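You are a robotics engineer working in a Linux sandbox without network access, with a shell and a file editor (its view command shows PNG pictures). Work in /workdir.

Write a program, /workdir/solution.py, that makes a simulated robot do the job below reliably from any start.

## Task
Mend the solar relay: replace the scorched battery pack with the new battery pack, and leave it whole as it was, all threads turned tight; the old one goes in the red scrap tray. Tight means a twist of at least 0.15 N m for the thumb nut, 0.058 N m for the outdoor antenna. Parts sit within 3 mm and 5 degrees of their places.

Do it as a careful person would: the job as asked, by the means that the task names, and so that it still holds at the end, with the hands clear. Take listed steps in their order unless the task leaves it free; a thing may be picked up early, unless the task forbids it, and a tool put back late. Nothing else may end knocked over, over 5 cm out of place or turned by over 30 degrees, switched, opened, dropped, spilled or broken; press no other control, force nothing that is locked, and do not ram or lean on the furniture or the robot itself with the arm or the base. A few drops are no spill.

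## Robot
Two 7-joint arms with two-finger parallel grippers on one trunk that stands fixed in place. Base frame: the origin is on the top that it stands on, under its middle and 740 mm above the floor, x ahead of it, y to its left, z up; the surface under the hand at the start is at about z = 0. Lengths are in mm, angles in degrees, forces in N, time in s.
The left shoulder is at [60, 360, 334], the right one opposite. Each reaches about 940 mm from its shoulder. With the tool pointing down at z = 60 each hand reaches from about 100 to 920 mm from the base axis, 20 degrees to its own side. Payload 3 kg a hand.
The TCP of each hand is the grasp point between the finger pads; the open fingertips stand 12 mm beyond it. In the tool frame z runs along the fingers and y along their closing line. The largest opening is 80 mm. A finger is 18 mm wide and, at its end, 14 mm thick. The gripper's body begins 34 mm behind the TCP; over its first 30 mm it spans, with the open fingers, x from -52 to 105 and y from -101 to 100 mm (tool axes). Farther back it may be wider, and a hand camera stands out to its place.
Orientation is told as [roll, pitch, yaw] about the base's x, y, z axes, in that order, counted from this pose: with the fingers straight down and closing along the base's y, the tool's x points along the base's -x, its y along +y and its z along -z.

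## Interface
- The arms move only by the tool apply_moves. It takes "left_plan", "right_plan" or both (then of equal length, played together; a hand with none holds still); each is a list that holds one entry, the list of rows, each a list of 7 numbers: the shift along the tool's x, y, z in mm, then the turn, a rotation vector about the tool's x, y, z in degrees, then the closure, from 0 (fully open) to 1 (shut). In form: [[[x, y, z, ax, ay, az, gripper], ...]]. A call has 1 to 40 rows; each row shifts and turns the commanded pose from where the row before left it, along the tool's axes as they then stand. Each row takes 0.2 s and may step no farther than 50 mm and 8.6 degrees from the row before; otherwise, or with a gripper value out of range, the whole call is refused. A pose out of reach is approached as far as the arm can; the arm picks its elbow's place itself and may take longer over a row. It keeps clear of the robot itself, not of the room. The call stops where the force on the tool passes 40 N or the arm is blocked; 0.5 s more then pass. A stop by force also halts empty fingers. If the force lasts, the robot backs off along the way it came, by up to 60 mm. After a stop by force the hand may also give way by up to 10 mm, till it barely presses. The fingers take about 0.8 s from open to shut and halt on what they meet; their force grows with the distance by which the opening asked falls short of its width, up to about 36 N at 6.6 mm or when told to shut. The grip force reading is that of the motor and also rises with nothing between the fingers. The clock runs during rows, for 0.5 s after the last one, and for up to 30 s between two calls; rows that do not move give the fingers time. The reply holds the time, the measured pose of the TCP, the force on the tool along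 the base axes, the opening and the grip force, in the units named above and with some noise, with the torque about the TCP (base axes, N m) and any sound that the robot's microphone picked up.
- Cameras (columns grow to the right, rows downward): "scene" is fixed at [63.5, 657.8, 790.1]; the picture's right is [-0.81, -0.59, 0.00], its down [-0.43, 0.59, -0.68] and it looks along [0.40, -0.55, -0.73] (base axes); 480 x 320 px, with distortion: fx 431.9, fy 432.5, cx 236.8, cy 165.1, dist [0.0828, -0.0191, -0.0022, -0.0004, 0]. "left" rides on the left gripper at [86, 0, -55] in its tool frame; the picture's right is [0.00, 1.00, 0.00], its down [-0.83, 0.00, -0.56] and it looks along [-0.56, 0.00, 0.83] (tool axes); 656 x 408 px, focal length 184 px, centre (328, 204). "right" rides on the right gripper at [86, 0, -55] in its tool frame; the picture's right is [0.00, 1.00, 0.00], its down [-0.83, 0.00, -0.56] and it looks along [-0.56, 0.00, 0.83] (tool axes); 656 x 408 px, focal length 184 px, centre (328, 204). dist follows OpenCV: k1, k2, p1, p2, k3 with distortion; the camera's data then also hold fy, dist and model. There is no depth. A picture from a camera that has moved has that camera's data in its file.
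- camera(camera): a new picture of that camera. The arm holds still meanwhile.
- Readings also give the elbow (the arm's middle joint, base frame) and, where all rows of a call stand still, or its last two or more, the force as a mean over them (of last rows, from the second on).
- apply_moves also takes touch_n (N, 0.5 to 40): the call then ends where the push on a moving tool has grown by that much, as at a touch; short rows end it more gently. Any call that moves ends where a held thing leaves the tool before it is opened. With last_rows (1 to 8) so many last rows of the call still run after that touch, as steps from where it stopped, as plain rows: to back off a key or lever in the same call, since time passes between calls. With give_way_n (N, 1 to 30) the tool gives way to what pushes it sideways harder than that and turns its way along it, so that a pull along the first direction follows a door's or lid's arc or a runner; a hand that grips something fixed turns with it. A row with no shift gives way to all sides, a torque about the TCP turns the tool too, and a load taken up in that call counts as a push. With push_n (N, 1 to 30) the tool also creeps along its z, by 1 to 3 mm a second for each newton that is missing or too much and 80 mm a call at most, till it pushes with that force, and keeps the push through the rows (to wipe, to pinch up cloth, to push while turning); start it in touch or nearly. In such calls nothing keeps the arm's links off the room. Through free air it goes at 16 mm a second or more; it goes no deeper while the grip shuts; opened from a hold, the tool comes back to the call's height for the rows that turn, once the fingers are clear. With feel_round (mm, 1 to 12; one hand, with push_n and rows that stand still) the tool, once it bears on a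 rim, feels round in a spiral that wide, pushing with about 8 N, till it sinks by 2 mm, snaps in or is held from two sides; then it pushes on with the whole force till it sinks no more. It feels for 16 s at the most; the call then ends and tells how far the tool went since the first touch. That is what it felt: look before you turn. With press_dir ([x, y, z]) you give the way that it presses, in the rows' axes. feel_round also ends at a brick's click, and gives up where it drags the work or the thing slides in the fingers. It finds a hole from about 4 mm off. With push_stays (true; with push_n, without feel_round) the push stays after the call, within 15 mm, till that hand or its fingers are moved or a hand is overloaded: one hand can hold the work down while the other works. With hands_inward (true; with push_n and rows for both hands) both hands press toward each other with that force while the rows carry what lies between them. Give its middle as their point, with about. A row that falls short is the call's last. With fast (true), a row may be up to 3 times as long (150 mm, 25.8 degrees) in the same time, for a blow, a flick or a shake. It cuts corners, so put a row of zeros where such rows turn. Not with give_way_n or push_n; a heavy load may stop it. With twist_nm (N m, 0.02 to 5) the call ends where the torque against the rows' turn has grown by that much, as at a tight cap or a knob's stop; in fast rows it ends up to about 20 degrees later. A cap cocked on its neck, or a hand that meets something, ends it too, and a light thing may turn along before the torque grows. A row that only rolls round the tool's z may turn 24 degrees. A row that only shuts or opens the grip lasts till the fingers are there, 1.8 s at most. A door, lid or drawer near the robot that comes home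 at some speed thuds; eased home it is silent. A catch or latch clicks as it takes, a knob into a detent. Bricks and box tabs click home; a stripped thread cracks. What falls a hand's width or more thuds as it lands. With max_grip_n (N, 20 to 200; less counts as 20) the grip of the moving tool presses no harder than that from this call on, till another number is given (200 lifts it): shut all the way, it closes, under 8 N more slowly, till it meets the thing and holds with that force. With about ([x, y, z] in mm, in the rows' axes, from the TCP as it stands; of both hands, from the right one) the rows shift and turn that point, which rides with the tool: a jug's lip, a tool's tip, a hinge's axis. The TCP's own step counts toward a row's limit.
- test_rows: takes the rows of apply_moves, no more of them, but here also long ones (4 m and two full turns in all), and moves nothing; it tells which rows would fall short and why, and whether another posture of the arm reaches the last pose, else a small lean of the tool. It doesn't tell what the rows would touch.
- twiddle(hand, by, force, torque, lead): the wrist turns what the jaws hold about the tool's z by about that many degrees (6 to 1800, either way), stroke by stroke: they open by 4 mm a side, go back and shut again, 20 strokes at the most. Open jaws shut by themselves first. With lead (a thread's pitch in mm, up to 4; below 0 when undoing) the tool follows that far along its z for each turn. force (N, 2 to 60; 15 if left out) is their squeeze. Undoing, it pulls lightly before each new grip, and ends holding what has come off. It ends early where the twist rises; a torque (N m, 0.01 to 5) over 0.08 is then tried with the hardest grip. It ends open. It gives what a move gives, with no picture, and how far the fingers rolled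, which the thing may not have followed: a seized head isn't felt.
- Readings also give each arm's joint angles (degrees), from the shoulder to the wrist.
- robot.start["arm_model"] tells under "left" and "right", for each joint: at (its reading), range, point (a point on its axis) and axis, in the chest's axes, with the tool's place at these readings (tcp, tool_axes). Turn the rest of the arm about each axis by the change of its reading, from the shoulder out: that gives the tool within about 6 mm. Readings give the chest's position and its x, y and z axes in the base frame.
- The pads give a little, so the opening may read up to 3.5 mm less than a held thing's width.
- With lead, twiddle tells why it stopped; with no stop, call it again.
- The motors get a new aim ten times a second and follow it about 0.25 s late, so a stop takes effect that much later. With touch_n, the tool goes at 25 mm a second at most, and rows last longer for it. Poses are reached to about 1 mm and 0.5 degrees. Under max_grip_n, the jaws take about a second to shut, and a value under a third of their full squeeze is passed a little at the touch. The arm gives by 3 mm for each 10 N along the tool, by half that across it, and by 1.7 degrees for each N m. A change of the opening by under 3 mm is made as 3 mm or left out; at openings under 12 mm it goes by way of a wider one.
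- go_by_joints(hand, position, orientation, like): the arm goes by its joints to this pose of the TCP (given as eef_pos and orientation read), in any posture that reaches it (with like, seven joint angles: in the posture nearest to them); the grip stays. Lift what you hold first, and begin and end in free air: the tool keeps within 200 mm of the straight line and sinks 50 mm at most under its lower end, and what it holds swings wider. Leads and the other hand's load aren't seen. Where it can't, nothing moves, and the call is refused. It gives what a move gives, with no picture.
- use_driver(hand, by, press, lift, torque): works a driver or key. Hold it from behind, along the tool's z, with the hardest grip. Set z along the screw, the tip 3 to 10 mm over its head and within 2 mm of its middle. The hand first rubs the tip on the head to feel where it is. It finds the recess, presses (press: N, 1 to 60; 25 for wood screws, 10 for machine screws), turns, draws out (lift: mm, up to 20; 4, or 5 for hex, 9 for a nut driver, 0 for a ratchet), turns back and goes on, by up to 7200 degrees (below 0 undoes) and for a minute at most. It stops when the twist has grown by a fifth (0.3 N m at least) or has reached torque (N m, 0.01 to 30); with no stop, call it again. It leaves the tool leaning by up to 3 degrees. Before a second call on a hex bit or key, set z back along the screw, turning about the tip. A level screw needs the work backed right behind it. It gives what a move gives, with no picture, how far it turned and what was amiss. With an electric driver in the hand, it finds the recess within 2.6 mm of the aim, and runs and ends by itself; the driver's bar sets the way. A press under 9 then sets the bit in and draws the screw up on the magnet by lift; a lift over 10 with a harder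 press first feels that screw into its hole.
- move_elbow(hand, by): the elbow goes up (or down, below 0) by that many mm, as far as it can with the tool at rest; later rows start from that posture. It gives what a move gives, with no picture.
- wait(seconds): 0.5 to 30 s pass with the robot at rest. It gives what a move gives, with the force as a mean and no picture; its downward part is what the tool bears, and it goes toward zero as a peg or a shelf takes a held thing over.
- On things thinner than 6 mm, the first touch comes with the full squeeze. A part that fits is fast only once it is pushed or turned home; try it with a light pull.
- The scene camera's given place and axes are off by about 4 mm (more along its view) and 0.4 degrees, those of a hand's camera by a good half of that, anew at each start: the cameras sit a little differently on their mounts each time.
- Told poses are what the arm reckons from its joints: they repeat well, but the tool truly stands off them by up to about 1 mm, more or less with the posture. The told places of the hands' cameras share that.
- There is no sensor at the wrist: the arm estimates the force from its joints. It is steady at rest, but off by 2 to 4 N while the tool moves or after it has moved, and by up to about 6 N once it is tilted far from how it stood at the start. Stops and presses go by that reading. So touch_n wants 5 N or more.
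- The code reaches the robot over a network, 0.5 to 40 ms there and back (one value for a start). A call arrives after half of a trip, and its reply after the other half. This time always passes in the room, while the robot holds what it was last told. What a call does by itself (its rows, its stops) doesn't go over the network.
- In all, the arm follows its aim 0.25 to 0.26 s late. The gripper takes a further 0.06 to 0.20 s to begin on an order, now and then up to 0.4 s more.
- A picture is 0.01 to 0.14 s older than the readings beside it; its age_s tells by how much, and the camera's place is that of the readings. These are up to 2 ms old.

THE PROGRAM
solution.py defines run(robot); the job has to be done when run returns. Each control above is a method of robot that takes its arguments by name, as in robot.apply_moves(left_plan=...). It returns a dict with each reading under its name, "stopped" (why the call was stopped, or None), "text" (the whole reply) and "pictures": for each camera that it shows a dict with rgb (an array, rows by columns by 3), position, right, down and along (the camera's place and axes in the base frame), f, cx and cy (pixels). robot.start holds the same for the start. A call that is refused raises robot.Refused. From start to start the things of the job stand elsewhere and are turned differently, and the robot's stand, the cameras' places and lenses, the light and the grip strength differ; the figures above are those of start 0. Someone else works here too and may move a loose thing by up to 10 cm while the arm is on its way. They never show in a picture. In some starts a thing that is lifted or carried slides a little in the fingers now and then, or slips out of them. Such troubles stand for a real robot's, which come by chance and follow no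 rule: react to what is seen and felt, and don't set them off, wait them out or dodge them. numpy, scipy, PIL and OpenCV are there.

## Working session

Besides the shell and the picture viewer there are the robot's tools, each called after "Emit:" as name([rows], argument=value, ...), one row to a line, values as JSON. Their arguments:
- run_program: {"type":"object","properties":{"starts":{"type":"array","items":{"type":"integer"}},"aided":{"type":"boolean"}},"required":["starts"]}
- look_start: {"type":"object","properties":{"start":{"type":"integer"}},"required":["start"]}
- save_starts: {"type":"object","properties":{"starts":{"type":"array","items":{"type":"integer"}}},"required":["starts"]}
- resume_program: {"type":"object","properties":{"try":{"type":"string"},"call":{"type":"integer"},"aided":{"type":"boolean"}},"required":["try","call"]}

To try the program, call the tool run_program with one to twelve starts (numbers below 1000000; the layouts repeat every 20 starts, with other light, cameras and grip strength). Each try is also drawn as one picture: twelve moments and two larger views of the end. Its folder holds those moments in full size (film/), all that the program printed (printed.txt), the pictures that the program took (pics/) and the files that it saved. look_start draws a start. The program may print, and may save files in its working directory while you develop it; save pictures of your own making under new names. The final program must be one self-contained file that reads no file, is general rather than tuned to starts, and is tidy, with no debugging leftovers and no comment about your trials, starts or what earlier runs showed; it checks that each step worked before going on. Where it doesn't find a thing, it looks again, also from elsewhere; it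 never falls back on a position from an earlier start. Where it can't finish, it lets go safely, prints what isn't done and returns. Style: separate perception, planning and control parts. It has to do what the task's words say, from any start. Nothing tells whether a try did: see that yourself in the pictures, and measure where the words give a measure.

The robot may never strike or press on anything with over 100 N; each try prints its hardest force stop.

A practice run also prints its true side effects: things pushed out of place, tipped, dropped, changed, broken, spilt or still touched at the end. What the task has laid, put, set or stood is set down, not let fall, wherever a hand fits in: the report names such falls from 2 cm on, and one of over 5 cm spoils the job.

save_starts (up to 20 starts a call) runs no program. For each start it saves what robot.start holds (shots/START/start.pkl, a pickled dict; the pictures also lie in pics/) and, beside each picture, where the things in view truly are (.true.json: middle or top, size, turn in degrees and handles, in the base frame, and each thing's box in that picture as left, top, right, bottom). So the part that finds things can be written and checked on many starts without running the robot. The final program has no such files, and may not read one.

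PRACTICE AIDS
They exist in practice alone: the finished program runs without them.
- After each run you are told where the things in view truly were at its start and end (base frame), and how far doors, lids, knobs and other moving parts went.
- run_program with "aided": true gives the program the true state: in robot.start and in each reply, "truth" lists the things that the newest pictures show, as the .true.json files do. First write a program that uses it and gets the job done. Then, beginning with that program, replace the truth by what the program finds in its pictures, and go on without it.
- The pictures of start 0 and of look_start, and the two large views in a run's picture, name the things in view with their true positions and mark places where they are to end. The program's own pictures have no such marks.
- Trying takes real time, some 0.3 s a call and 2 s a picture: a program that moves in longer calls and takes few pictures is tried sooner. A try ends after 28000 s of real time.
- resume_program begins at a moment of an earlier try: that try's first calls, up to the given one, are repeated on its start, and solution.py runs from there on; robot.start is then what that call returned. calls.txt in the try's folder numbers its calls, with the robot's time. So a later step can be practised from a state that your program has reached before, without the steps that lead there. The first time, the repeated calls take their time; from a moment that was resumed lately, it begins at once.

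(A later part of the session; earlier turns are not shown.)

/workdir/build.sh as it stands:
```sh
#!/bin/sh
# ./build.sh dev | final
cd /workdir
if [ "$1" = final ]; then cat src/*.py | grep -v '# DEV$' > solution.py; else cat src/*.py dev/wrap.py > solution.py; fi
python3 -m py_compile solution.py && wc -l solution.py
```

View /workdir/runs/031_start3/film.png

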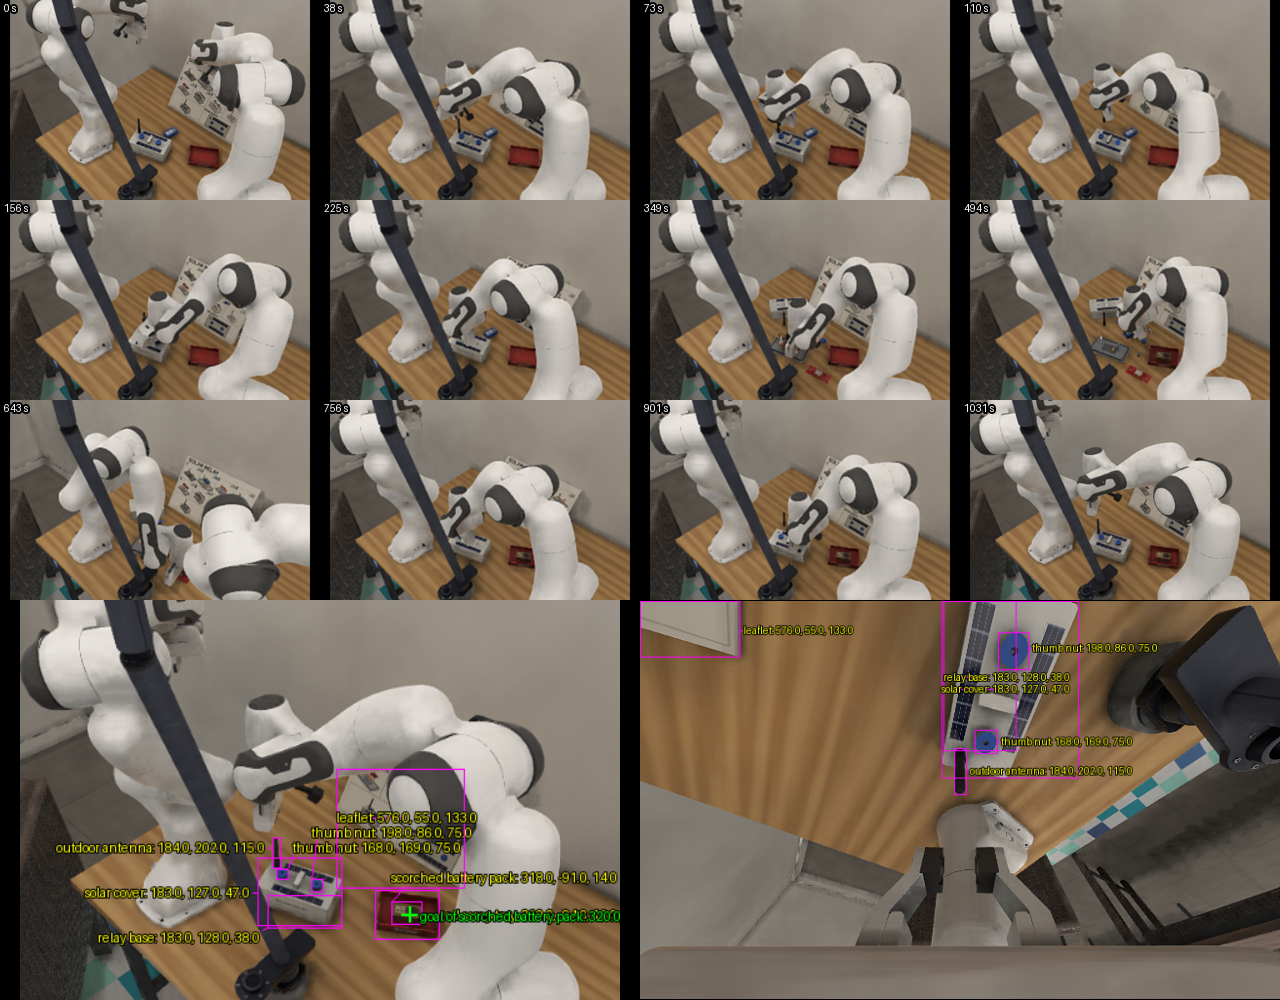

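```bash
cd /workdir && grep -v '^#' runs/031_start3/log.txt | cut -c1-200 | tail -150; tail -25 runs/031_start3/log.txt | cut -c1-260
```

```text
   follow new pack q 0.54 e 0.8 n 142 moved [-0.0, 0.4, 0.0] 0.0 tilt 0.0 ERR [-0.2, -0.0, 0.0] -0.1 tilt 0
  plan put relay [183.6, 129.5, 33.4, 107.8, -0.0, 0.0] 0.0
   held new pack q 0.89 e 0.95 n 114 moved [-0.1, 1.3, 0.0] 0.1 tilt 0.5 ERR [-0.2, 1.1, -0.9] -0.1 tilt 0
   in hand [-1.2, -0.3, 23.4] [180.0, -0.0, 0.4]
   follow relay q 0.82 e 0.86 n 204 moved [0.3, -0.3, -0.0] -0.2 tilt 0.0 ERR [-0.1, 0.2, -0.0] -0.3 tilt 0
   touch True 1.0 [0.1, 0.7, 1.0]
   snap  snap
stopped in row 10 (right hand): the force on the tool changed by as much as was asked; the commanded pose now lies on the row's line, as far along as the tool got
   follow relay q 0.89 e 0.96 n 392 moved [-0.1, -0.6, -0.0] 0.1 tilt 0.0 ERR [-0.1, -0.3, -0.0] -0.2 tilt 0
   seated new pack q 0.88 e 0.97 n 133 moved [0.1, 0.3, -0.6] -0.2 tilt 0.4 ERR [-0.1, -0.1, -0.6] -0.4 tilt 0
===== 11 clamp relay call 359 t 512
  plan pick table True [412.3, -251.5, 17.3, 100.1, -0.0, 0.0] 0 13.0
   follow clamp q 0.9 e 0.92 n 108 moved [-0.2, 0.6, -0.0] 0.0 tilt 0.0 ERR [0.1, 0.1, -0.5] 0.1 tilt 0
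   follow clamp q 0.8 e 0.83 n 108 moved [0.2, -1.0, -0.0] 0.0 tilt 0.0 ERR [0.2, -0.9, -0.5] 0.1 tilt 0
  plan put relay [183.9, 128.7, 47.3, 107.8, -0.0, 0.0] 0.0
   held clamp q 0.77 e 0.81 n 64 moved [0.6, -0.7, -0.8] -0.0 tilt 0.6 ERR [-0.1, 0.3, -0.6] -0.1 tilt 0
   in hand [0.9, -0.4, 18.1] [-179.9, -0.2, 0.4]
   follow relay q 0.93 e 0.98 n 248 moved [-0.2, 0.2, 0.0] 0.0 tilt 0.0 ERR [-0.3, -0.2, 0.0] -0.2 tilt 0
   touch True -0.21 [-0.3, 0.1, -0.2]
   follow relay q 0.81 e 0.89 n 392 moved [-0.0, 0.0, -0.0] 0.0 tilt 0.0 ERR [-0.3, -0.1, -0.0] -0.2 tilt 0
   seated clamp q 0.79 e 0.88 n 96 moved [-0.6, 0.7, 0.5] 0.3 tilt 0.2 ERR [0.0, 0.5, -0.0] 0.1 tilt 0
===== 12 sleeve relay call 374 t 533
  plan pick table True [411.8, 52.4, 14.5, 30.0, -0.0, 0.0] 0 15.1
   follow sleeve q 0.81 e 0.86 n 42 moved [-0.1, -0.1, 0.0] -15.5 tilt 0.0 ERR [-0.3, 0.3, 0.0] - tilt 0
   follow sleeve q 0.63 e 0.67 n 42 moved [0.0, -0.2, 0.0] -15.6 tilt 0.0 ERR [-0.3, 0.1, 0.0] - tilt 0
  plan put relay [170.2, 170.7, 48.5, 107.8, -0.0, 0.0] 0.0
  weak held sleeve 0.5 0.6
   held sleeve q 0.5 e 0.6 n 20 moved [0.1, 0.2, -0.9] 0.0 tilt 0.2 ERR [-0.0, 0.2, -0.9] - tilt 0
   in hand [-0.2, -0.1, 15.4] [0.0, 0.0, 0.2]
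   follow relay q 0.85 e 0.92 n 375 moved [0.1, 0.0, -0.0] 0.0 tilt 0.0 ERR [-0.2, -0.1, -0.0] -0.2 tilt 0
   touch True -0.98 [0.4, 0.4, -1.0]
   follow relay q 0.83 e 0.91 n 379 moved [0.0, -0.1, -0.0] -0.0 tilt 0.0 ERR [-0.2, -0.2, -0.0] -0.2 tilt 0
   seated sleeve q 0.59 e 0.72 n 18 moved [1.0, -1.9, 2.3] -3.4 tilt 2.5 ERR [0.6, -1.1, 2.3] - tilt 0
   follow relay q 0.8 e 0.91 n 1323 moved [0.1, -0.1, -0.0] -0.0 tilt 0.0 ERR [-0.1, -0.2, -0.0] -0.2 tilt 0
   seated sleeve q 0.6 e 0.67 n 69 moved [0.3, -0.4, -0.5] 51.0 tilt 0.5 ERR [-0.2, 0.2, -0.5] - tilt 0
===== 13 sleeve relay call 398 t 564
  plan pick table True [252.4, 3.7, 14.5, 105.0, -0.0, 0.0] 0 15.1
   follow sleeve q 0.74 e 0.88 n 32 moved [-0.1, -0.2, 0.0] -13.3 tilt 0.0 ERR [0.3, -0.5, 0.0] - tilt 0
   follow sleeve q 0.39 e 0.57 n 37 moved [0.2, 0.3, 0.0] -34.1 tilt 0.0 ERR [0.5, -0.2, 0.0] - tilt 0
  plan put relay [197.4, 86.9, 48.5, 107.8, -0.0, 0.0] 0.0
   held sleeve q 0.54 e 0.65 n 20 moved [-0.2, 0.0, 0.4] -0.0 tilt 0.1 ERR [0.0, -0.3, 0.8] - tilt 0
   in hand [-0.1, 0.2, 14.1] [0.0, 0.0, 0.0]
   follow relay q 0.76 e 0.88 n 274 moved [-0.7, 1.0, 0.0] 0.0 tilt 0.0 ERR [-0.7, 0.7, 0.0] -0.2 tilt 0
   touch True 39.58 [0.2, -0.7, 39.6]
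  weak held sleeve 0.49 0.6
   held sleeve q 0.49 e 0.6 n 20 moved [0.1, 0.1, -0.3] 0.0 tilt 0.2 ERR [-0.6, 0.1, -0.2] - tilt 0
   in hand [-0.1, 0.0, 14.4] [0.0, 0.0, 0.1]
   follow relay q 0.75 e 0.87 n 274 moved [0.0, -0.1, 0.0] 0.1 tilt 0.0 ERR [-0.7, 0.7, 0.0] -0.1 tilt 0
   touch True -0.09 [-0.0, -0.3, -0.1]
   follow relay q 0.71 e 0.83 n 380 moved [0.1, -0.4, -0.0] 0.0 tilt 0.0 ERR [-0.6, 0.3, -0.0] -0.1 tilt 0
   seated sleeve q 0.71 e 0.74 n 27 moved [0.2, -0.9, 1.3] -9.8 tilt 1.3 ERR [0.2, -1.3, 1.3] - tilt 0
===== 14 board relay call 417 t 588
  plan pick table False [172.2, -60.6, 15.3, -79.8, -0.0, 0.0] 0 22.9
calibrate 0.66 [0.0, -0.5, -0.0, 0.0, 0.0, 0.0]
   follow board q 0.94 e 1.0 n 150 moved [-0.4, 0.4, 0.0] -0.1 tilt 0.0 ERR [-0.2, -0.2, 0.0] 0.1 tilt 0
   follow board q 0.77 e 0.82 n 133 moved [-0.0, -0.6, 0.0] 0.1 tilt 0.0 ERR [-0.2, -0.8, 0.0] 0.2 tilt 0
  plan put table [172.0, -60.0, 15.3, -80.0, -0.0, 0.0] 0.0
   held board q 0.89 e 0.95 n 80 moved [0.0, -0.2, 1.4] 0.1 tilt 0.3 ERR [-0.5, 0.3, 0.8] 0.2 tilt 0
   in hand [-0.2, 0.0, 13.9] [-0.1, -0.0, -0.4]
   touch True 1.52
   follow board q 0.91 e 0.97 n 150 moved [-1.3, 0.1, 0.0] -0.4 tilt 0.0 ERR [-0.3, 0.1, 0.0] -0.4 tilt 0
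  plan pick table False [170.7, -59.9, 15.3, -80.4, -0.0, 0.0] 0 22.9
   follow board q 0.91 e 0.98 n 150 moved [0.2, -0.1, 0.0] 0.0 tilt 0.0 ERR [-0.1, 0.1, 0.0] -0.4 tilt 0
   follow board q 0.86 e 0.92 n 134 moved [-0.0, -0.3, 0.0] 0.0 tilt 0.0 ERR [-0.1, -0.2, 0.0] -0.3 tilt 0
  plan put table [172.0, -60.0, 15.3, -80.0, -0.0, 0.0] 0.0
   held board q 0.9 e 0.95 n 82 moved [-0.0, -0.1, 1.1] 0.0 tilt 0.3 ERR [0.1, 0.3, 0.8] -0.4 tilt 0
   in hand [-0.1, -0.0, 14.2] [-0.0, -0.2, -0.1]
   touch True 0.74
   follow board q 0.91 e 0.97 n 150 moved [-1.2, 0.7, 0.0] 0.1 tilt 0.0 ERR [-0.2, -0.3, 0.0] 0.1 tilt 0
  plan pick table True [170.8, -59.3, 15.3, 100.1, -0.0, 0.0] 0 22.9
   follow board q 0.87 e 0.97 n 150 moved [0.1, -0.5, -0.0] 0.1 tilt 0.0 ERR [-0.1, -0.8, -0.0] 0.1 tilt 0
   follow board q 0.91 e 0.99 n 134 moved [-0.0, 0.1, -0.0] 0.0 tilt 0.0 ERR [-0.2, -0.7, -0.0] 0.1 tilt 0
  plan put relay [183.3, 129.4, 63.3, 107.8, -0.0, 0.0] 0.0
   held board q 0.91 e 0.95 n 82 moved [0.2, 0.3, 0.8] 0.1 tilt 0.4 ERR [0.2, -0.8, -0.7] -0.3 tilt 0
   in hand [-0.2, -0.2, 14.5] [179.9, -0.1, 0.4]
   follow relay q 0.77 e 0.87 n 209 moved [0.3, -0.6, 0.0] -0.1 tilt 0.0 ERR [-0.3, -0.2, 0.0] -0.2 tilt 0
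   touch True 0.0 [-0.3, -0.4, 0.0]
   follow relay q 0.73 e 0.83 n 354 moved [-0.2, 0.1, -0.0] 0.1 tilt 0.0 ERR [-0.6, -0.1, -0.0] -0.1 tilt 0
   seated board q 0.79 e 0.86 n 135 moved [-0.3, -0.6, -0.1] -0.2 tilt 0.1 ERR [0.2, -0.8, -0.1] -0.3 tilt 0
===== 15 cover relay call 481 t 676
  plan pick table True [364.8, 324.1, 71.0, 49.9, -0.0, 0.0] 0 13.9
   follow cover q 0.93 e 0.97 n 211 moved [0.2, -0.0, 0.0] -0.1 tilt 0.0 ERR [0.1, 0.1, 0.5] -0.3 tilt 0
   follow cover q 0.93 e 0.98 n 170 moved [-0.1, 0.1, 0.0] 0.2 tilt 0.0 ERR [0.0, 0.3, 0.5] -0.0 tilt 0
  plan put relay [183.4, 128.9, 81.0, 17.9, -0.0, 0.0] 0.0
   held cover q 0.9 e 0.93 n 152 moved [0.7, -0.1, 1.0] 0.2 tilt 0.1 ERR [0.3, -0.6, -0.1] 0.2 tilt 0
   in hand [-0.6, -0.3, 70.0] [89.8, -0.1, 0.2]
   follow relay q 0.89 e 0.96 n 111 moved [0.5, 0.2, -0.0] -0.2 tilt 0.0 ERR [-0.1, 0.0, -0.0] -0.3 tilt 0
   touch True 0.12 [-0.3, -0.2, 0.1]
   follow cover q 0.7 e 0.74 n 191 moved [-0.2, -0.2, -0.0] -0.2 tilt 0.0 ERR [-0.3, -0.2, 0.5] -0.5 tilt 0
   seated cover q 0.77 e 0.84 n 158 moved [0.1, -0.0, -0.0] 0.1 tilt 0.2 ERR [-0.3, -0.3, 0.5] -0.4 tilt 0
===== 16 thumb nut relay call 496 t 696
  plan pick table True [332.1, 35.9, 14.5, 105.0, -0.0, 0.0] 0 24.4
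   follow thumb nut q 0.54 e 0.76 n 34 moved [0.2, 0.1, 0.0] -1.7 tilt 0.0 ERR [0.3, -0.0, 0.0] - tilt 0
   follow thumb nut q 0.5 e 0.73 n 33 moved [0.3, -0.5, -0.0] 4.4 tilt 0.0 ERR [0.7, -0.6, -0.0] - tilt 0
  plan put relay [170.4, 170.8, 81.5, 182.5, -0.0, 0.0] 0.0
   held thumb nut q 0.84 e 1.0 n 23 moved [-0.2, 0.2, 0.3] -0.0 tilt 0.2 ERR [-0.8, -0.1, 0.3] - tilt 0
   in hand [-0.2, -0.2, 14.2] [0.1, 0.0, 0.1]
   follow cover q 0.7 e 0.76 n 181 moved [-0.4, -0.3, 0.0] 0.0 tilt 0.0 ERR [-0.7, -0.5, 0.5] -0.4 tilt 0
   touch True -0.07 [-0.6, 0.5, 5.9]
   follow cover q 0.63 e 0.7 n 121 moved [-0.0, 0.4, 0.0] 0.5 tilt 0.0 ERR [0.2, -0.1, 0.5] 0.1 tilt 0
   follow cover q 0.65 e 0.74 n 169 moved [-0.9, -0.2, 0.0] -0.1 tilt 0.0 ERR [-0.6, -0.2, 0.5] -0.0 tilt 0
   follow cover q 0.76 e 0.85 n 182 moved [0.5, 0.6, 0.0] 1.0 tilt 0.0 ERR [-0.1, 0.4, 0.5] -0.0 tilt 0
   seated thumb nut q 0.65 e 0.92 n 37 moved [-0.7, 1.4, -1.4] -2.4 tilt 1.1 ERR [-1.0, 1.2, -1.4] - tilt 0
===== 17 thumb nut relay call 553 t 816
  plan pick table True [348.1, 211.9, 14.5, 105.0, -0.0, 0.0] 0 24.4
   follow thumb nut q 0.51 e 0.71 n 35 moved [-0.1, 0.3, 0.0] -43.5 tilt 0.0 ERR [-0.0, 0.2, 0.0] - tilt 0
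   follow thumb nut q 0.37 e 0.53 n 34 moved [0.3, -0.3, -0.0] -13.6 tilt 0.0 ERR [0.2, -0.1, -0.0] - tilt 0
  plan put relay [197.2, 87.8, 81.5, 184.0, -0.0, 0.0] 0.0
   held thumb nut q 0.87 e 1.0 n 23 moved [-0.2, 0.2, -1.2] -0.0 tilt 0.2 ERR [-1.7, 0.2, -1.3] - tilt 0
   in hand [-0.2, -0.3, 15.7] [0.1, 0.0, 0.1]
   follow cover q 0.58 e 0.65 n 196 moved [-0.5, 0.0, -0.0] 0.1 tilt 0.0 ERR [-0.6, 0.4, 0.5] 0.1 tilt 0
   touch True -0.82 [0.5, -0.1, 5.2]
   follow cover q 0.67 e 0.81 n 96 moved [0.5, 0.2, 0.0] -0.0 tilt 0.0 ERR [-0.1, 0.6, 0.5] 0.1 tilt 0
   follow cover q 0.52 e 0.6 n 209 moved [-0.3, -0.7, -0.0] 0.3 tilt 0.0 ERR [-0.4, -0.1, 0.5] 0.4 tilt 0
   follow cover q 0.77 e 0.85 n 203 moved [0.6, -0.5, 0.0] -0.1 tilt 0.0 ERR [0.2, 0.4, 0.5] 0.2 tilt 0
   seated thumb nut q 0.68 e 0.84 n 37 moved [0.4, 0.1, -0.4] 13.3 tilt 1.0 ERR [0.2, 0.8, -0.4] - tilt 0
===== 18 antenna relay call 610 t 932
  plan pick table True [283.0, 261.0, 71.0, 120.0, -0.0, 0.0] 0 9.6
   follow antenna q 0.9 e 1.0 n 74 moved [0.1, -0.1, -0.0] -14.5 tilt 0.0 ERR [0.1, -0.1, -0.0] - tilt 0
   follow antenna q 0.91 e 1.0 n 44 moved [-0.1, -0.0, 0.0] -8.9 tilt 0.0 ERR [-0.0, -0.1, 0.0] - tilt 0
  plan put relay [184.7, 203.1, 138.0, 169.2, -0.0, 0.0] 0.0
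   held antenna q 0.87 e 0.89 n 36 moved [-0.0, 0.2, -1.6] -0.0 tilt 0.1 ERR [-0.8, 0.1, -1.0] - tilt 0
   in hand [-0.1, -0.2, 72.6] [0.0, 0.0, 0.1]
   follow cover q 0.75 e 0.85 n 276 moved [0.1, -0.8, 0.0] -0.1 tilt 0.0 ERR [0.3, -0.4, 0.5] 0.1 tilt 0
   touch True -1.0 [-0.5, 0.7, 2.0]
   follow cover q 0.76 e 0.83 n 170 moved [-0.1, 0.0, 0.0] 0.3 tilt 0.0 ERR [0.2, -0.4, 0.5] 0.5 tilt 0
   follow cover q 0.75 e 0.83 n 179 moved [-0.3, -0.3, 0.0] 0.2 tilt 0.0 ERR [-0.0, 0.3, 0.5] -0.3 tilt 0
   follow cover q 0.71 e 0.79 n 255 moved [-0.3, -0.3, 0.0] -0.1 tilt 0.0 ERR [-0.3, 0.1, 0.5] -0.4 tilt 0
   follow cover q 0.83 e 0.91 n 297 moved [0.3, 0.2, 0.0] -0.0 tilt 0.0 ERR [-0.0, 0.2, 0.5] -0.5 tilt 0
   seated antenna q 0.94 e 1.0 n 74 moved [0.0, 0.2, 0.1] -2.8 tilt 0.4 ERR [0.3, -0.2, 0.1] - tilt 0
Traceback (most recent call last):
  File "solution.py", line 1909, in run
    _run(PROXY)
    ~~~~^^^^^^^
  File "solution.py", line 1824, in run
    job.mend()
    ~~~~~~~~^^
  File "solution.py", line 1817, in mend
    self.arm.rise(300, 40)
    ~~~~~~~~~~~~~^^^^^^^^^
  File "solution.py", line 1367, in rise
    self.move(changed(self.stance, z=z), step)
    ~~~~~~~~~^^^^^^^^^^^^^^^^^^^^^^^^^^^^^^^^^
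  File "solution.py", line 1363, in move
    self.travel(between(self.stance, goal, step))
    ~~~~~~~~~~~^^^^^^^^^^^^^^^^^^^^^^^^^^^^^^^^^^
  File "solution.py", line 1360, in travel
    raise Blocked()
<run_path>.Blocked

#675 ap r 1030.4 183.6 201.4 187.9 | -0.1 0.3 122.8 F 0.7 0.8 0.3 T 0.01 w 17.6 J 28 -37
#676 pic 114
   follow cover q 0.83 e 0.91 n 297 moved [0.3, 0.2, 0.0] -0.0 tilt 0.0 ERR [-0.0, 0.2, 0.5] -0.5 tilt 0
   seated antenna q 0.94 e 1.0 n 74 moved [0.0, 0.2, 0.1] -2.8 tilt 0.4 ERR [0.3, -0.2, 0.1] - tilt 0
#677 ap r 1031.5 184.2 201.7 245.8 | -0.1 0.3 122.8 F -0.3 0.0 1.5 T -0.05 w 17.6 J 30 -40 right hand out of reach, approached as far as the arm can: row 2 (row 2: the arm would meet the other arm; short by 17.0 mm and 0.0 degrees)
Traceback (most recent call last):
  File "solution.py", line 1909, in run
    _run(PROXY)
    ~~~~^^^^^^^
  File "solution.py", line 1824, in run
    job.mend()
    ~~~~~~~~^^
  File "solution.py", line 1817, in mend
    self.arm.rise(300, 40)
    ~~~~~~~~~~~~~^^^^^^^^^
  File "solution.py", line 1367, in rise
    self.move(changed(self.stance, z=z), step)
    ~~~~~~~~~^^^^^^^^^^^^^^^^^^^^^^^^^^^^^^^^^
  File "solution.py", line 1363, in move
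    self.travel(between(self.stance, goal, step))
    ~~~~~~~~~~~^^^^^^^^^^^^^^^^^^^^^^^^^^^^^^^^^^
  File "solution.py", line 1360, in travel
    raise Blocked()
<run_path>.Blocked
```

```bash
cd /workdir && tail -40 runs/031_start7/log.txt | cut -c1-400
```

```text
#249 test 
#250 ap l 378.2 123.5 -123.7 42.2 | 0.0 0.1 -100.1 F -0.3 0.0 -1.0 T 0.19 w 13.3 J 5 -13
#251 pic 44
   held clamp q 0.73 e 0.79 n 62 moved [0.3, 0.6, 0.6] 0.2 tilt 0.2 ERR [-0.2, 0.9, 0.0] 0.1 tilt 0
   in hand [0.7, 0.2, 16.7] [-0.3, 0.2, -0.1]
#252 ap l 379.2 123.1 -124.6 42.2 | 0.0 0.1 -100.1 F -0.8 0.2 -1.9 T 0.16 w 13.3 J 5 -13
#253 ap l 381.8 123.9 -125.2 17.3 | 0.0 -0.1 -100.1 F -1.3 -0.7 -0.9 T 0.15 w 13.3 J 4 -12 touch=5 stopped in row 11 (left hand): TOUCH
   touch True 0.61
#254 ap l 383.2 123.9 -125.2 17.2 | 0.0 -0.1 -100.1 F -1.23 -0.76 -1.02 T 0.16 w 21.2 J 4 -12
#255 ap l 384.5 123.4 -124.3 62.4 | 0.0 -0.1 -100.1 F -1.2 0.7 -1.9 T 0.0 w 21.2 J 6 -13
#256 pic 45
   follow clamp q 0.84 e 0.85 n 108 moved [-0.4, -1.6, 0.0] 0.1 tilt 0.0 ERR [-0.4, -0.6, -0.5] 0.1 tilt 0
===== 9 old pack tray call 256 t 384
  plan pick relay True [261.5, -134.2, 33.4, -111.7, -0.0, 0.0] 0 37.4
#257 test 
#258 ap l 387.1 261.6 -134.9 78.3 | -0.1 0.0 -111.8 F -1.7 -0.4 -0.7 T 0.12 w 54.2 J 4 -41
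#259 pic 46
   follow relay q 0.8 e 0.92 n 318 moved [0.1, -0.0, 0.0] -0.0 tilt 0.0 ERR [-0.4, -0.2, 0.0] 0.2 tilt 0
#260 ap l 388.0 261.5 -134.8 78.4 | -0.1 0.0 -111.8 F -1.6 -0.4 -0.8 T 0.12 w 54.2 J 4 -41
#261 ap l 390.5 261.4 -134.9 33.7 | -0.1 0.0 -111.8 F 0.1 1.2 -1.2 T 0.11 w 54.2 J 4 -40 touch=7
#262 pic 47
   follow relay q 0.75 e 0.79 n 231 moved [0.3, 0.1, 0.0] 0.1 tilt 0.0 ERR [-0.0, -0.1, 0.0] 0.3 tilt 0
#263 ap l 391.5 261.7 -133.8 33.8 | -0.1 0.0 -111.8 F -0.06 1.49 -1.71 T 0.05 w 37.6 J 4 -40
#264 ap l 393.6 261.6 -134.0 111.0 | -0.1 0.0 -111.8 F -0.5 0.2 -2.7 T 0.0 w 37.6 J 6 -42 heard: pop
  plan put tray [230.1, -377.3, 35.8, -193.3, -0.0, -16.0] 16.0
#265 test left hand would fall short: row 11, 12 (row 11: the arm would meet the other arm; short by 11.0 mm and 4.0 degrees; no clear posture reaches the last pose from here; it does with the tool turned by [-12.0, -8.0, 3.0] degrees about the base axes)
#266 test left hand would fall short: row 19 (row 19: the arm would meet the other arm; short by 40.0 mm and 1.0 degrees; no clear posture reaches the last pose from here; it does with the tool turned by [-12.0, -8.0, 3.0] degrees about the base axes)
#267 test left hand would fall short: row 20 (row 20: the arm would meet the other arm; short by 42.0 mm and 1.0 degrees; no clear posture reaches the last pose from here; it does with the tool turned by [-12.0, -8.0, 3.0] degrees about the base axes)
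#268 test left hand would fall short: row 26, 27 (row 26: the arm would meet the other arm; short by 11.0 mm and 0.0 degrees; no clear posture reaches the last pose from here; it does with the tool turned by [-12.0, -8.0, 3.0] degrees about the base axes)
   way refused
#269 test 
#270 ap l 395.0 241.2 -84.5 199.7 | -0.1 0.1 -112.8 F -0.7 -0.1 -3.1 T 0.1 w 37.6 J 8 -45
   via neutral
#271 test left hand would fall short: row 10, 11 (row 10: the arm would meet the other arm; short by 9.0 mm and 2.0 degrees; no clear posture reaches the last pose from here; it does with the tool turned by [-12.0, -8.0, 3.0] degrees about the base axes)
#272 test left hand would fall short: row 19, 20 (row 19: the arm would meet the other arm; short by 11.0 mm and 0.0 degrees; no clear posture reaches the last pose from here; it does with the tool turned by [-12.0, -8.0, 3.0] degrees about the base axes)
#273 test left hand would fall short: row 20, 21 (row 20: the arm would meet the other arm; short by 11.0 mm and 0.0 degrees; no clear posture reaches the last pose from here; it does with the tool turned by [-12.0, -8.0, 3.0] degrees about the base axes)
#274 test left hand would fall short: row 24, 25 (row 24: the arm would meet the other arm; short by 21.0 mm and 0.0 degrees; no clear posture reaches the last pose from here; it does with the tool turned by [-12.0, -8.0, 3.0] degrees about the base axes)
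   way refused
RETRY old pack
TROUBLE there is no place for the old pack
```

```bash
cd /workdir && ls runs/031_start3; cat runs/031_start3/printed.txt | tail -5; awk '/===== 17/,/Traceback/' runs/031_start3/log.txt | grep -v '^   ' | cut -c1-330 | sed -n '14,140p'
```

```text
calls.txt
film
film.png
log.txt
pics
pics.pkl
printed.txt
solution.py
step1.pkl
step10.pkl
step11.pkl
step12.pkl
step13.pkl
step14.pkl
step15.pkl
step16.pkl
step17.pkl
step18.pkl
step2.pkl
step3.pkl
step4.pkl
step5.pkl
step6.pkl
step7.pkl
step8.pkl
step9.pkl
    self.travel(between(self.stance, goal, step))
    ~~~~~~~~~~~^^^^^^^^^^^^^^^^^^^^^^^^^^^^^^^^^^
  File "solution.py", line 1360, in travel
    raise Blocked()
<run_path>.Blocked
#564 ap r 826.8 197.6 87.8 98.1 | 0.2 0.1 -175.9 F -0.5 0.6 1.7 T 0.02 w 24.0 J 43 -90
#565 ap r 829.0 197.5 87.5 87.9 | 0.1 0.0 -175.9 F 0.0 1.3 1.9 T 0.12 w 24.0 J 41 -89 touch=5 stopped in row 8 (right hand): TOUCH
#566 ap r 831.5 197.6 87.6 87.7 | 0.0 0.0 104.4 F -0.9 0.6 1.1 T 0.15 w 24.0 J 28 -18
#567 ap r 832.4 197.6 87.6 87.7 | 0.0 0.0 104.4 F -0.27 0.61 0.99 T 0.14 w 32.0 J 28 -18
#568 ap r 833.2 197.6 87.6 87.7 | 0.0 0.0 104.4 F -0.08 0.6 0.99 T 0.14 w 32.0 J 28 -18
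#569 pic 105
#570 ap r 834.2 197.6 87.5 87.7 | 0.0 0.0 104.4 F -0.1 0.6 1.0 T 0.15 w 32.0 J 28 -18
#571 ap r 835.3 197.6 87.6 87.7 | 0.1 0.0 104.4 F -0.21 0.61 1.11 T 0.14 w 24.0 J 28 -18
#572 ap r 837.0 197.7 87.4 87.4 | 0.2 -0.1 -23.8 F -1.9 -0.7 3.2 T 0.02 w 24.0 J 6 100 twist=0.24
#573 ap r 838.5 197.0 88.2 87.3 | 0.3 -0.1 -23.9 F 0.2 -0.4 2.7 T 0.01 w 32.0 J 6 100
#574 ap r 841.6 197.4 88.2 86.5 | 0.2 0.1 -99.6 F -0.6 0.7 3.5 T 0.05 w 32.0 J 54 -154
#575 ap r 842.7 197.7 87.9 87.3 | 0.1 0.1 -99.7 F 0.6 1.03 2.76 T 0.01 w 24.6 J 54 -155
#576 ap r 845.9 197.1 87.9 86.8 | 0.2 0.0 -24.2 F -3.3 -3.1 4.7 T 0.15 w 24.6 J 6 100 twist=0.24
#577 ap r 847.7 197.1 87.8 86.8 | 0.2 0.0 -24.3 F -0.15 -0.27 1.6 T 0.16 w 32.6 J 6 100
#578 ap r 850.9 197.4 88.0 86.5 | 0.4 0.1 -99.6 F 0.3 2.4 2.6 T -0.04 w 32.6 J 55 -154
#579 ap r 851.8 197.6 88.1 86.5 | 0.3 0.1 -99.7 F 0.43 1.83 2.75 T 0.01 w 24.0 J 55 -154
#580 ap r 855.3 197.4 87.8 85.4 | -0.1 0.0 -24.0 F -1.3 2.5 0.8 T -0.04 w 24.0 J 7 101 twist=0.24
#581 ap r 856.2 197.4 87.8 85.4 | -0.1 0.0 -24.1 F -1.21 2.38 0.85 T -0.04 w 32.0 J 7 101
#582 ap r 859.4 197.2 88.1 85.0 | 0.2 0.1 -99.4 F 0.8 0.5 2.2 T 0.04 w 32.0 J 55 -154
#583 ap r 860.5 197.7 88.0 85.1 | 0.2 0.1 -100.0 F 2.31 1.39 2.33 T 0.07 w 24.3 J 55 -153
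#584 ap r 863.6 197.5 87.8 84.6 | 0.1 0.1 -24.0 F 1.0 0.6 1.6 T -0.02 w 24.3 J 7 100 twist=0.24
#585 ap r 865.0 197.5 87.8 84.6 | 0.1 0.1 -23.9 F 1.29 1.32 1.71 T 0.0 w 32.3 J 7 100
#586 ap r 868.2 196.8 88.5 84.9 | 0.4 0.1 -99.3 F -0.9 -1.1 1.5 T -0.06 w 32.3 J 55 -153
#587 ap r 869.1 197.9 88.0 84.8 | 0.1 -0.3 -99.8 F 0.32 -1.11 2.63 T -0.02 w 24.0 J 55 -153
#588 ap r 873.0 197.5 87.9 84.1 | -0.1 -0.2 -24.2 F -0.4 0.6 2.9 T 0.01 w 24.0 J 7 101 twist=0.24
#589 ap r 874.0 197.5 87.9 84.1 | -0.1 -0.2 -24.1 F -0.49 0.87 2.94 T 0.03 w 32.0 J 7 101
#590 ap r 877.1 198.3 88.1 83.9 | 0.1 0.2 -99.6 F -0.4 1.1 2.4 T -0.08 w 32.0 J 55 -153
#591 ap r 878.0 198.1 88.0 83.7 | 0.1 0.2 -100.1 F -0.71 1.29 2.26 T -0.05 w 24.3 J 55 -153
#592 ap r 882.3 197.7 87.8 83.0 | 0.0 -0.1 -24.0 F 0.3 0.3 2.0 T -0.01 w 24.3 J 7 101 twist=0.24
#593 ap r 883.8 197.6 87.8 83.0 | 0.0 -0.1 -23.9 F 0.33 0.88 1.98 T 0.01 w 32.3 J 7 101
#594 ap r 887.1 197.7 88.3 82.6 | -0.1 0.0 -99.8 F -0.8 0.1 2.4 T -0.01 w 32.3 J 55 -153
#595 ap r 888.2 197.8 88.2 82.6 | -0.3 0.0 -99.8 F -0.22 -0.09 3.1 T -0.01 w 24.0 J 55 -153
#596 ap r 891.3 197.3 88.1 81.8 | -0.1 0.0 -24.5 F -1.8 0.2 2.1 T -0.05 w 24.0 J 6 101 twist=0.24
#597 ap r 892.3 197.4 88.4 82.0 | -0.1 0.0 -24.1 F -1.42 0.42 1.79 T 0.02 w 32.0 J 7 100
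#598 ap r 895.4 197.6 88.1 82.2 | 0.3 0.2 -99.6 F -2.2 2.5 2.0 T 0.07 w 32.0 J 55 -152
#599 ap r 896.3 197.8 88.2 82.2 | 0.0 -0.2 -99.8 F -1.29 1.75 1.87 T 0.1 w 24.3 J 55 -153
#600 ap r 897.2 198.2 87.8 82.1 | 0.0 -0.2 -131.7 F 0.5 0.8 2.3 T 0.03 w 24.3 J 49 -126 twist=0.24
#601 ap r 898.2 198.2 87.8 82.0 | 0.0 -0.2 -131.8 F -0.65 0.89 2.36 T 0.05 w 32.3 J 49 -126
#602 pic 106
#603 ap r 899.2 197.4 87.3 82.0 | 0.0 -0.2 -131.8 F -1.9 1.1 2.5 T 0.05 w 32.3 J 49 -126
#604 ap r 900.7 197.7 87.8 82.5 | 0.1 -0.2 117.7 F 0.5 1.8 2.1 T -0.01 w 32.3 J 30 -28
#605 tw r 927.7 197.9 87.5 81.3 | 0.0 0.2 99.2 F -0.14 1.84 -0.37 T -0.13 w 38.1 J 8 -22 by=900 force=15 torqu=0.2 lead=1.0 fingers rolled: 234.0 strokes: 4 stopped: the twist at the wrist rose to the torque asked for
#606 ap r 928.6 197.9 87.5 81.3 | 0.0 0.2 99.3 F -0.25 1.77 -0.26 T -0.16 w 24.0 J 8 -22
#607 ap r 930.0 198.0 87.5 81.3 | 0.0 0.2 91.9 F -1.0 2.8 1.8 T 0.28 w 24.0 J 7 -15
#608 ap r 930.9 197.9 87.5 81.3 | 0.0 0.2 91.3 F -2.15 2.95 1.92 T -0.01 w 32.0 J 7 -14
#609 ap r 932.2 198.1 87.1 108.2 | 0.0 0.2 91.3 F -0.4 1.6 0.6 T -0.08 w 32.0 J 8 -16
#610 pic 107
===== 18 antenna relay call 610 t 932
  plan pick table True [283.0, 261.0, 71.0, 120.0, -0.0, 0.0] 0 9.6
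#611 test 
#612 ap r 934.7 282.3 261.4 125.4 | -0.1 0.1 120.3 F 2.5 1.6 0.7 T 0.05 w 21.8 J 10 -45
#613 pic 108
#614 ap r 935.7 282.3 261.3 115.7 | -0.1 0.0 120.3 F 0.9 0.7 1.4 T -0.02 w 21.8 J 10 -45
#615 ap r 938.1 282.6 261.4 71.5 | -0.2 0.0 120.3 F 0.0 -0.7 0.5 T -0.03 w 21.8 J 9 -44 touch=7
#616 pic 109
#617 ap r 939.2 282.6 261.4 71.6 | -0.2 0.0 120.3 F 0.07 -0.66 0.6 T -0.03 w 9.6 J 9 -44
  plan put relay [184.7, 203.1, 138.0, 169.2, -0.0, 0.0] 0.0
#618 test 
#619 ap r 942.0 184.2 202.9 159.6 | 0.1 0.0 169.3 F -0.1 0.8 0.3 T -0.06 w 9.6 J 24 -83
#620 pic 110
#621 ap r 943.1 184.1 201.3 154.7 | 0.1 0.0 169.3 F 0.0 0.6 1.1 T -0.03 w 9.6 J 24 -83
#622 ap r 945.7 184.4 202.7 141.6 | 0.1 0.0 169.3 F 1.0 2.4 2.3 T -0.06 w 9.6 J 24 -82 touch=5 stopped in row 10 (right hand): TOUCH
#623 ap r 948.2 184.3 202.6 141.4 | 0.0 -0.1 89.3 F -1.4 4.3 -0.1 T 0.03 w 9.6 J 12 -7
#624 ap r 949.6 184.3 202.6 141.4 | -0.1 -0.1 89.3 F -0.7 1.4 -0.2 T 0.03 w 17.6 J 12 -7
#625 ap r 950.6 184.3 202.6 141.3 | 0.0 -0.1 89.4 F -0.78 1.4 -0.17 T 0.04 w 21.4 J 12 -7
#626 pic 111
#627 ap r 951.6 183.9 202.0 141.1 | -0.1 -0.1 89.4 F -1.3 1.9 0.1 T 0.05 w 21.4 J 12 -7
#628 ap r 952.4 184.0 202.0 141.0 | -0.1 -0.1 89.3 F -1.25 1.87 0.13 T 0.05 w 21.4 J 12 -7
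#629 ap r 953.7 183.5 201.8 140.9 | -0.1 0.4 177.2 F -1.3 0.1 0.9 T -0.11 w 21.4 J 26 -88
#630 ap r 954.6 183.6 202.2 140.9 | -0.1 0.4 176.6 F -0.59 1.72 0.56 T -0.08 w 9.6 J 26 -88
#631 ap r 956.5 184.2 202.7 140.9 | -0.1 0.1 78.4 F 0.2 4.0 1.8 T 0.06 w 9.6 J 9 3 twist=0.24
#632 ap r 957.5 184.0 202.5 140.7 | -0.1 0.1 78.8 F 0.19 1.98 1.48 T 0.1 w 21.8 J 9 2
#633 ap r 959.0 183.7 202.0 140.4 | -0.1 0.1 176.8 F -0.3 0.6 1.1 T 0.01 w 21.8 J 25 -89
#634 ap r 959.9 183.6 202.3 140.5 | 0.0 0.1 176.7 F 0.02 0.47 1.46 T 0.04 w 9.6 J 25 -89
#635 ap r 961.4 183.6 202.3 140.3 | -0.1 0.1 78.6 F -0.6 1.8 1.7 T 0.02 w 9.6 J 11 3 twist=0.24
#636 ap r 962.4 183.6 202.3 140.2 | -0.1 0.1 78.7 F -0.49 1.72 1.73 T 0.01 w 21.4 J 11 3
#637 ap r 964.0 184.2 201.8 140.1 | -0.1 0.0 176.9 F 0.0 0.7 1.6 T 0.01 w 21.4 J 26 -89
#638 ap r 964.9 184.0 202.2 140.0 | 0.0 0.1 176.6 F 1.08 1.62 0.84 T 0.08 w 9.3 J 26 -88
#639 ap r 966.4 183.6 201.5 139.9 | -0.1 0.0 78.5 F 0.2 0.5 3.6 T -0.02 w 9.6 J 9 3 twist=0.24
#640 ap r 967.4 184.2 202.4 139.8 | -0.1 0.0 78.6 F 0.44 1.31 2.87 T -0.05 w 22.4 J 9 3
#641 ap r 968.9 183.8 202.7 139.9 | 0.2 0.3 176.9 F -0.2 2.5 0.2 T -0.07 w 22.4 J 27 -88
#642 ap r 969.8 183.8 202.3 139.7 | -0.1 0.0 176.6 F -0.17 0.95 1.91 T 0.0 w 9.6 J 27 -88
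#643 ap r 971.4 183.6 202.1 139.4 | -0.2 0.0 78.6 F -0.5 0.9 1.0 T 0.0 w 9.6 J 10 3 twist=0.24
#644 ap r 972.4 183.6 202.2 139.4 | -0.2 0.0 78.6 F -0.26 1.1 0.98 T 0.0 w 21.8 J 10 3
#645 ap r 973.9 184.1 202.4 140.0 | 0.1 0.4 177.2 F 0.0 2.6 2.0 T 0.07 w 21.8 J 26 -88
#646 ap r 974.8 184.2 202.2 139.7 | -0.2 0.0 176.7 F 0.33 3.0 1.09 T 0.02 w 9.6 J 26 -88
#647 ap r 976.3 183.6 201.8 139.5 | -0.3 0.0 78.6 F -1.0 0.6 1.6 T 0.04 w 9.6 J 9 3 twist=0.24
#648 ap r 977.3 183.6 201.8 139.5 | -0.3 0.0 78.6 F -0.85 0.95 1.63 T 0.05 w 21.8 J 9 3
#649 ap r 978.9 183.9 202.2 139.5 | -0.1 0.2 176.7 F 1.1 1.1 3.0 T 0.0 w 21.8 J 25 -88
#650 ap r 980.1 183.9 202.3 139.4 | -0.1 0.2 176.7 F 0.93 1.38 3.15 T 0.01 w 9.6 J 25 -88
#651 ap r 981.6 183.7 201.9 139.1 | -0.2 0.2 78.6 F 0.4 0.8 1.0 T -0.05 w 9.6 J 10 4 twist=0.24
#652 ap r 982.5 183.7 201.9 139.1 | -0.2 0.2 78.7 F 0.5 0.88 0.99 T -0.04 w 22.4 J 10 3
#653 ap r 984.1 184.2 201.8 138.8 | -0.1 0.2 177.0 F 0.3 -0.8 0.7 T 0.04 w 22.4 J 26 -88
#654 ap r 985.1 184.4 202.1 138.9 | -0.1 0.2 176.5 F 0.45 -0.36 0.47 T 0.02 w 9.6 J 26 -88
#655 ap r 986.6 183.9 201.7 138.7 | -0.1 0.3 78.6 F -3.9 -0.5 2.1 T 0.05 w 9.6 J 10 3 twist=0.24
#656 ap r 987.7 183.8 202.5 138.8 | -0.1 0.3 78.6 F -1.81 1.77 1.93 T -0.02 w 21.4 J 10 3
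#657 ap r 989.2 183.7 202.1 138.8 | -0.1 0.3 176.9 F 0.6 0.8 2.1 T -0.15 w 21.4 J 25 -88
#658 ap r 990.2 183.7 202.1 138.8 | -0.1 0.2 176.8 F 0.25 0.99 2.4 T -0.15 w 9.6 J 25 -88
#659 ap r 992.0 183.7 202.2 138.6 | -0.1 0.2 103.4 F 0.1 1.0 0.6 T 0.07 w 9.6 J 14 -20 twist=0.24 stopped in row 5 (right hand): the torque grew by the amount asked; the commanded pose is now the measured one
#660 ap r 992.9 183.7 202.2 138.5 | -0.1 0.2 103.4 F 0.04 0.99 0.62 T 0.06 w 21.8 J 14 -20
#661 pic 112
#662 ap r 994.0 183.7 202.2 138.5 | -0.1 0.2 103.4 F 0.0 1.0 0.6 T 0.06 w 21.8 J 14 -20
#663 ap r 994.7 183.7 202.2 138.5 | -0.1 0.2 103.4 F -0.01 1.0 0.58 T 0.06 w 21.8 J 14 -20
#664 ap r 996.0 183.9 202.3 138.8 | 0.1 -0.1 176.8 F 1.1 1.5 3.7 T -0.12 w 21.8 J 28 -88
#665 ap r 997.0 184.0 202.1 138.8 | 0.1 -0.2 176.6 F 1.0 1.83 3.33 T -0.09 w 9.6 J 28 -88
#666 ap r 997.9 183.9 202.0 138.7 | 0.1 -0.2 151.0 F 1.0 1.5 1.2 T -0.01 w 9.6 J 24 -64 twist=0.24
#667 ap r 998.8 184.0 202.0 138.7 | 0.1 -0.1 151.0 F 0.97 1.44 1.24 T -0.01 w 22.4 J 24 -64
#668 pic 113
#669 ap r 999.8 183.9 202.0 138.7 | 0.1 -0.2 151.0 F 1.0 1.4 1.2 T 0.0 w 22.4 J 24 -64
#670 ap r 1000.8 183.7 202.1 138.5 | 0.1 0.3 127.2 F 0.8 3.3 1.9 T 0.0 w 22.4 J 20 -41
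#671 tw r 1025.5 183.7 202.2 137.7 | -0.1 0.3 130.8 F 2.5 2.96 1.74 T 0.05 w 17.6 J 27 -42 by=900 force=15 torqu=0.09 lead=1.0 fingers rolled: 215.0 strokes: 4 stopped: the twist at the wrist rose to the torque asked for
#672 ap r 1026.5 183.7 202.2 137.7 | -0.1 0.3 130.7 F 2.47 2.99 1.81 T 0.04 w 9.6 J 27 -42
#673 ap r 1027.8 183.8 202.0 137.7 | -0.1 0.3 123.4 F 0.6 1.2 1.1 T 0.25 w 9.6 J 26 -35
#674 ap r 1028.7 183.8 202.0 137.6 | -0.1 0.3 122.8 F 0.46 0.92 0.76 T 0.04 w 17.6 J 26 -34
#675 ap r 1030.4 183.6 201.4 187.9 | -0.1 0.3 122.8 F 0.7 0.8 0.3 T 0.01 w 17.6 J 28 -37
#676 pic 114
#677 ap r 1031.5 184.2 201.7 245.8 | -0.1 0.3 122.8 F -0.3 0.0 1.5 T -0.05 w 17.6 J 30 -40 right hand out of reach, approached as far as the arm can: row 2 (row 2: the arm would meet the other arm; short by 17.0 mm and 0.0 degrees)
Traceback (most recent call last):
```

```bash
cd /workdir && awk '/===== 14/,/calibrate/' runs/031_start3/log.txt | cut -c1-300 | head -30; awk '/===== 5 /,/===== 6/' runs/031_start3/log.txt | cut -c1-200 | tail -16; cat dev/resume.py; cat dev/plan.py
```

```text
===== 14 board relay call 417 t 588
  plan pick table False [172.2, -60.6, 15.3, -79.8, -0.0, 0.0] 0 22.9
#418 test 
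#419 ap r 595.8 280.1 -669.5 379.8 | -0.1 0.0 -50.1 F -0.4 -0.1 2.4 T 0.05 w 23.4 J -32 14
#420 mo r 597.0 280.2 -669.5 379.9 | -0.2 0.0 -50.0 F 0.5 -0.1 2.7 T 0.05 w 23.4 J -20 6 by=200 right hand out of reach, approached as far as the arm can: row 1
#421 test 
#422 ap l 602.3 234.1 29.7 299.5 | 0.1 -0.1 28.2 F -0.5 -0.2 -0.5 T -0.04 w 80.0 J 45 66
#423 pic 76
#424 mo l 603.8 234.7 29.7 300.0 | 0.0 -0.1 28.2 F 0.2 -0.6 -3.2 T -0.01 w 80.0 J 18 82 by=200 left hand out of reach, approached as far as the arm can: row 1
#425 test 
#426 ap l 607.0 235.2 29.8 204.4 | 0.0 0.0 -62.0 F -0.2 0.1 0.7 T -0.14 w 80.0 J 6 -2
#427 pic 77
#428 test 
#429 ap l 610.2 235.1 29.7 299.9 | 0.0 0.4 -152.2 F 1.7 0.5 -0.4 T -0.03 w 80.0 J -10 -85
#430 pic 78
#431 test 
#432 ap l 613.5 235.0 29.2 204.4 | -0.1 0.1 117.8 F -1.2 1.1 -2.3 T -0.13 w 80.0 J -26 -170
#433 pic 79
calibrate 0.66 [0.0, -0.5, -0.0, 0.0, 0.0, 0.0]
   way refused
RETRY board
  plan put table [172.0, -60.0, 15.3, 100.0, -0.0, 0.0] 0.0
#226 test 
#227 ap r 336.3 171.7 -59.8 40.4 | 0.1 0.1 100.2 F 0.5 0.1 0.0 T -0.05 w 23.0 J 14 0
#228 pic 32
   held board q 0.95 e 1.0 n 81 moved [0.3, -0.0, 0.1] -0.1 tilt 0.5 ERR [-0.0, 0.2, -0.8] 0.1 tilt 0
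   in hand [0.1, -0.3, 15.2] [-179.9, -0.1, -0.3]
#229 ap r 337.3 172.0 -59.6 40.5 | 0.1 0.1 100.2 F 0.6 0.0 0.0 T -0.04 w 23.0 J 14 0
#230 ap r 339.8 171.5 -60.2 15.2 | 0.0 -0.3 100.2 F -0.6 1.9 1.8 T -0.06 w 23.0 J -2 11 touch=5 stopped in row 10 (right hand): TOUCH
   touch True -0.02
#231 ap r 341.3 171.5 -60.2 15.1 | 0.0 -0.3 100.2 F -0.61 1.91 1.99 T -0.06 w 31.4 J -2 11
#232 ap r 342.6 171.9 -60.1 60.2 | 0.0 -0.3 100.2 F -1.4 3.1 -0.3 T -0.05 w 31.4 J 29 -11
#233 pic 33
   follow board q 0.89 e 0.97 n 150 moved [0.2, -0.7, 0.0] 0.2 tilt 0.0 ERR [0.2, -0.7, 0.0] 0.2 tilt 0
===== 6 sleeve table call 233 t 343
import sys,pickle,subprocess
r=pickle.load(open(f'{sys.argv[1]}/step{sys.argv[2]}.pkl','rb'))
subprocess.run(['./build.sh','dev']); s=open('solution.py').read().replace('RESUME = None',f'RESUME = {r!r}'); open('solution.py','w').write(s); print('call',r[1])
import json,glob,time,sys
for f in sorted(glob.glob('src/*.py')): exec(open(f).read())
def log(*a): pass
np.set_printoptions(precision=0,suppress=True)
EXTRA={(2,'red scrap tray'):(330,-200,-90),(18,'red scrap tray'):(291,-341,-60),(19,'new battery pack'):(147,80,-10)}
def layout(s):
    tr={}
    for c in ('scene','left','right'):
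        for t in json.load(open(f'shots/{s}/pics/000_{c}.true.json'))['things']:
            if 'centre' in t: tr[t['name']]=(*t['centre'][:2],t['yaw'])
    P=lambda n:(lambda v:Pose.flat(v[0],v[1],0,v[2]))(tr.get(n) or EXTRA[s,n])
    sc=Scene(); sc.leaflet=Thing('leaflet',LEAFLET,P('leaflet')); sc.tray.pose=P('red scrap tray'); sc.new_pack.pose=P('new battery pack'); sc.place_relay(P('relay base'))
    sc.wood=(height_map(sc.things())==0)&(CELLS[...,1]>-430)&(CELLS[...,0]>0)
    return sc
class A:
    def __init__(s,side): s.reach=Reach(side); s.side=side; s.stance=s.reach.rest
def job(s):
    j=Job.__new__(Job); j.scene=layout(s); j.arms=[A('left'),A('right')]; j.choose_arms(); j.arm=j.main; return j
def sim(j,p,g):
    out=''
    for k in range(5):
        c=j.planner(p,g).pick(j.main.stance)
        if c is None: return out+f' NOPICK({p.name},{g})'
        r,st,gr=c
        if p.turns and p.where=='relay': sw=j.sweep(p,st); out+=f' sw{sw[1]-sw[0]:.0f}'
        p.where='hand'; c=j.planner(p,g).put(r,gr,r.wrist(st))
        if c is None: return out+f' NOPUT({p.name},{g})'
        w,s2,t=c
        if w!=g or r is not j.main.reach or gr.cost or t.tilt>1: out+=f" [{p.name}>{w} {'M' if r is j.main.reach else 'H'} c{gr.cost:.0f} w{gr.width} lean{st[4:]}{s2[4:]} t{t.tilt:.0f}]"
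        elif g=='table': out+=f' {np.linalg.norm(t.t-j.scene.base.pose.t):.0f}'
        p.pose=t if w=='relay' else settled(p,t,4*(w=='tray')); p.where=w if p.pose.tilt<1 else 'astray'
        if p.where==g: return out
    return out+' LOOP'
def one(s):
    j=job(s); sc=j.scene; out=f'{s} {j.main.side}'; t0=time.time()
    for p,g in [(p,'table') for p in sc.parts[:-2]]+[(sc.old_pack,'tray')]+[(p,'relay') for p in [sc.new_pack]+sc.parts[:-2][::-1]]:
        out+=sim(j,p,g)
        if p is sc.old_pack:
            h=height_map(sc.things()); im=cv2.applyColorMap(np.uint8(np.clip(np.sqrt(h)*16,0,255)),cv2.COLORMAP_JET)[20:215,50:310][::-1,::-1]; im=cv2.putText(im.copy(),str(s),(5,190),0,.6,(255,255,255),2)
    return out+f' {time.time()-t0:.1f}s',im
if __name__=='__main__':
    from multiprocessing import Pool
    R=Pool(4).map(one,range(20)); ims=[r[1] for r in R]; print('\n'.join(r[0] for r in R))
    cv2.imwrite('pics/m.png',np.vstack([np.hstack(ims[i:i+5]) for i in range(0,20,5)]))
```

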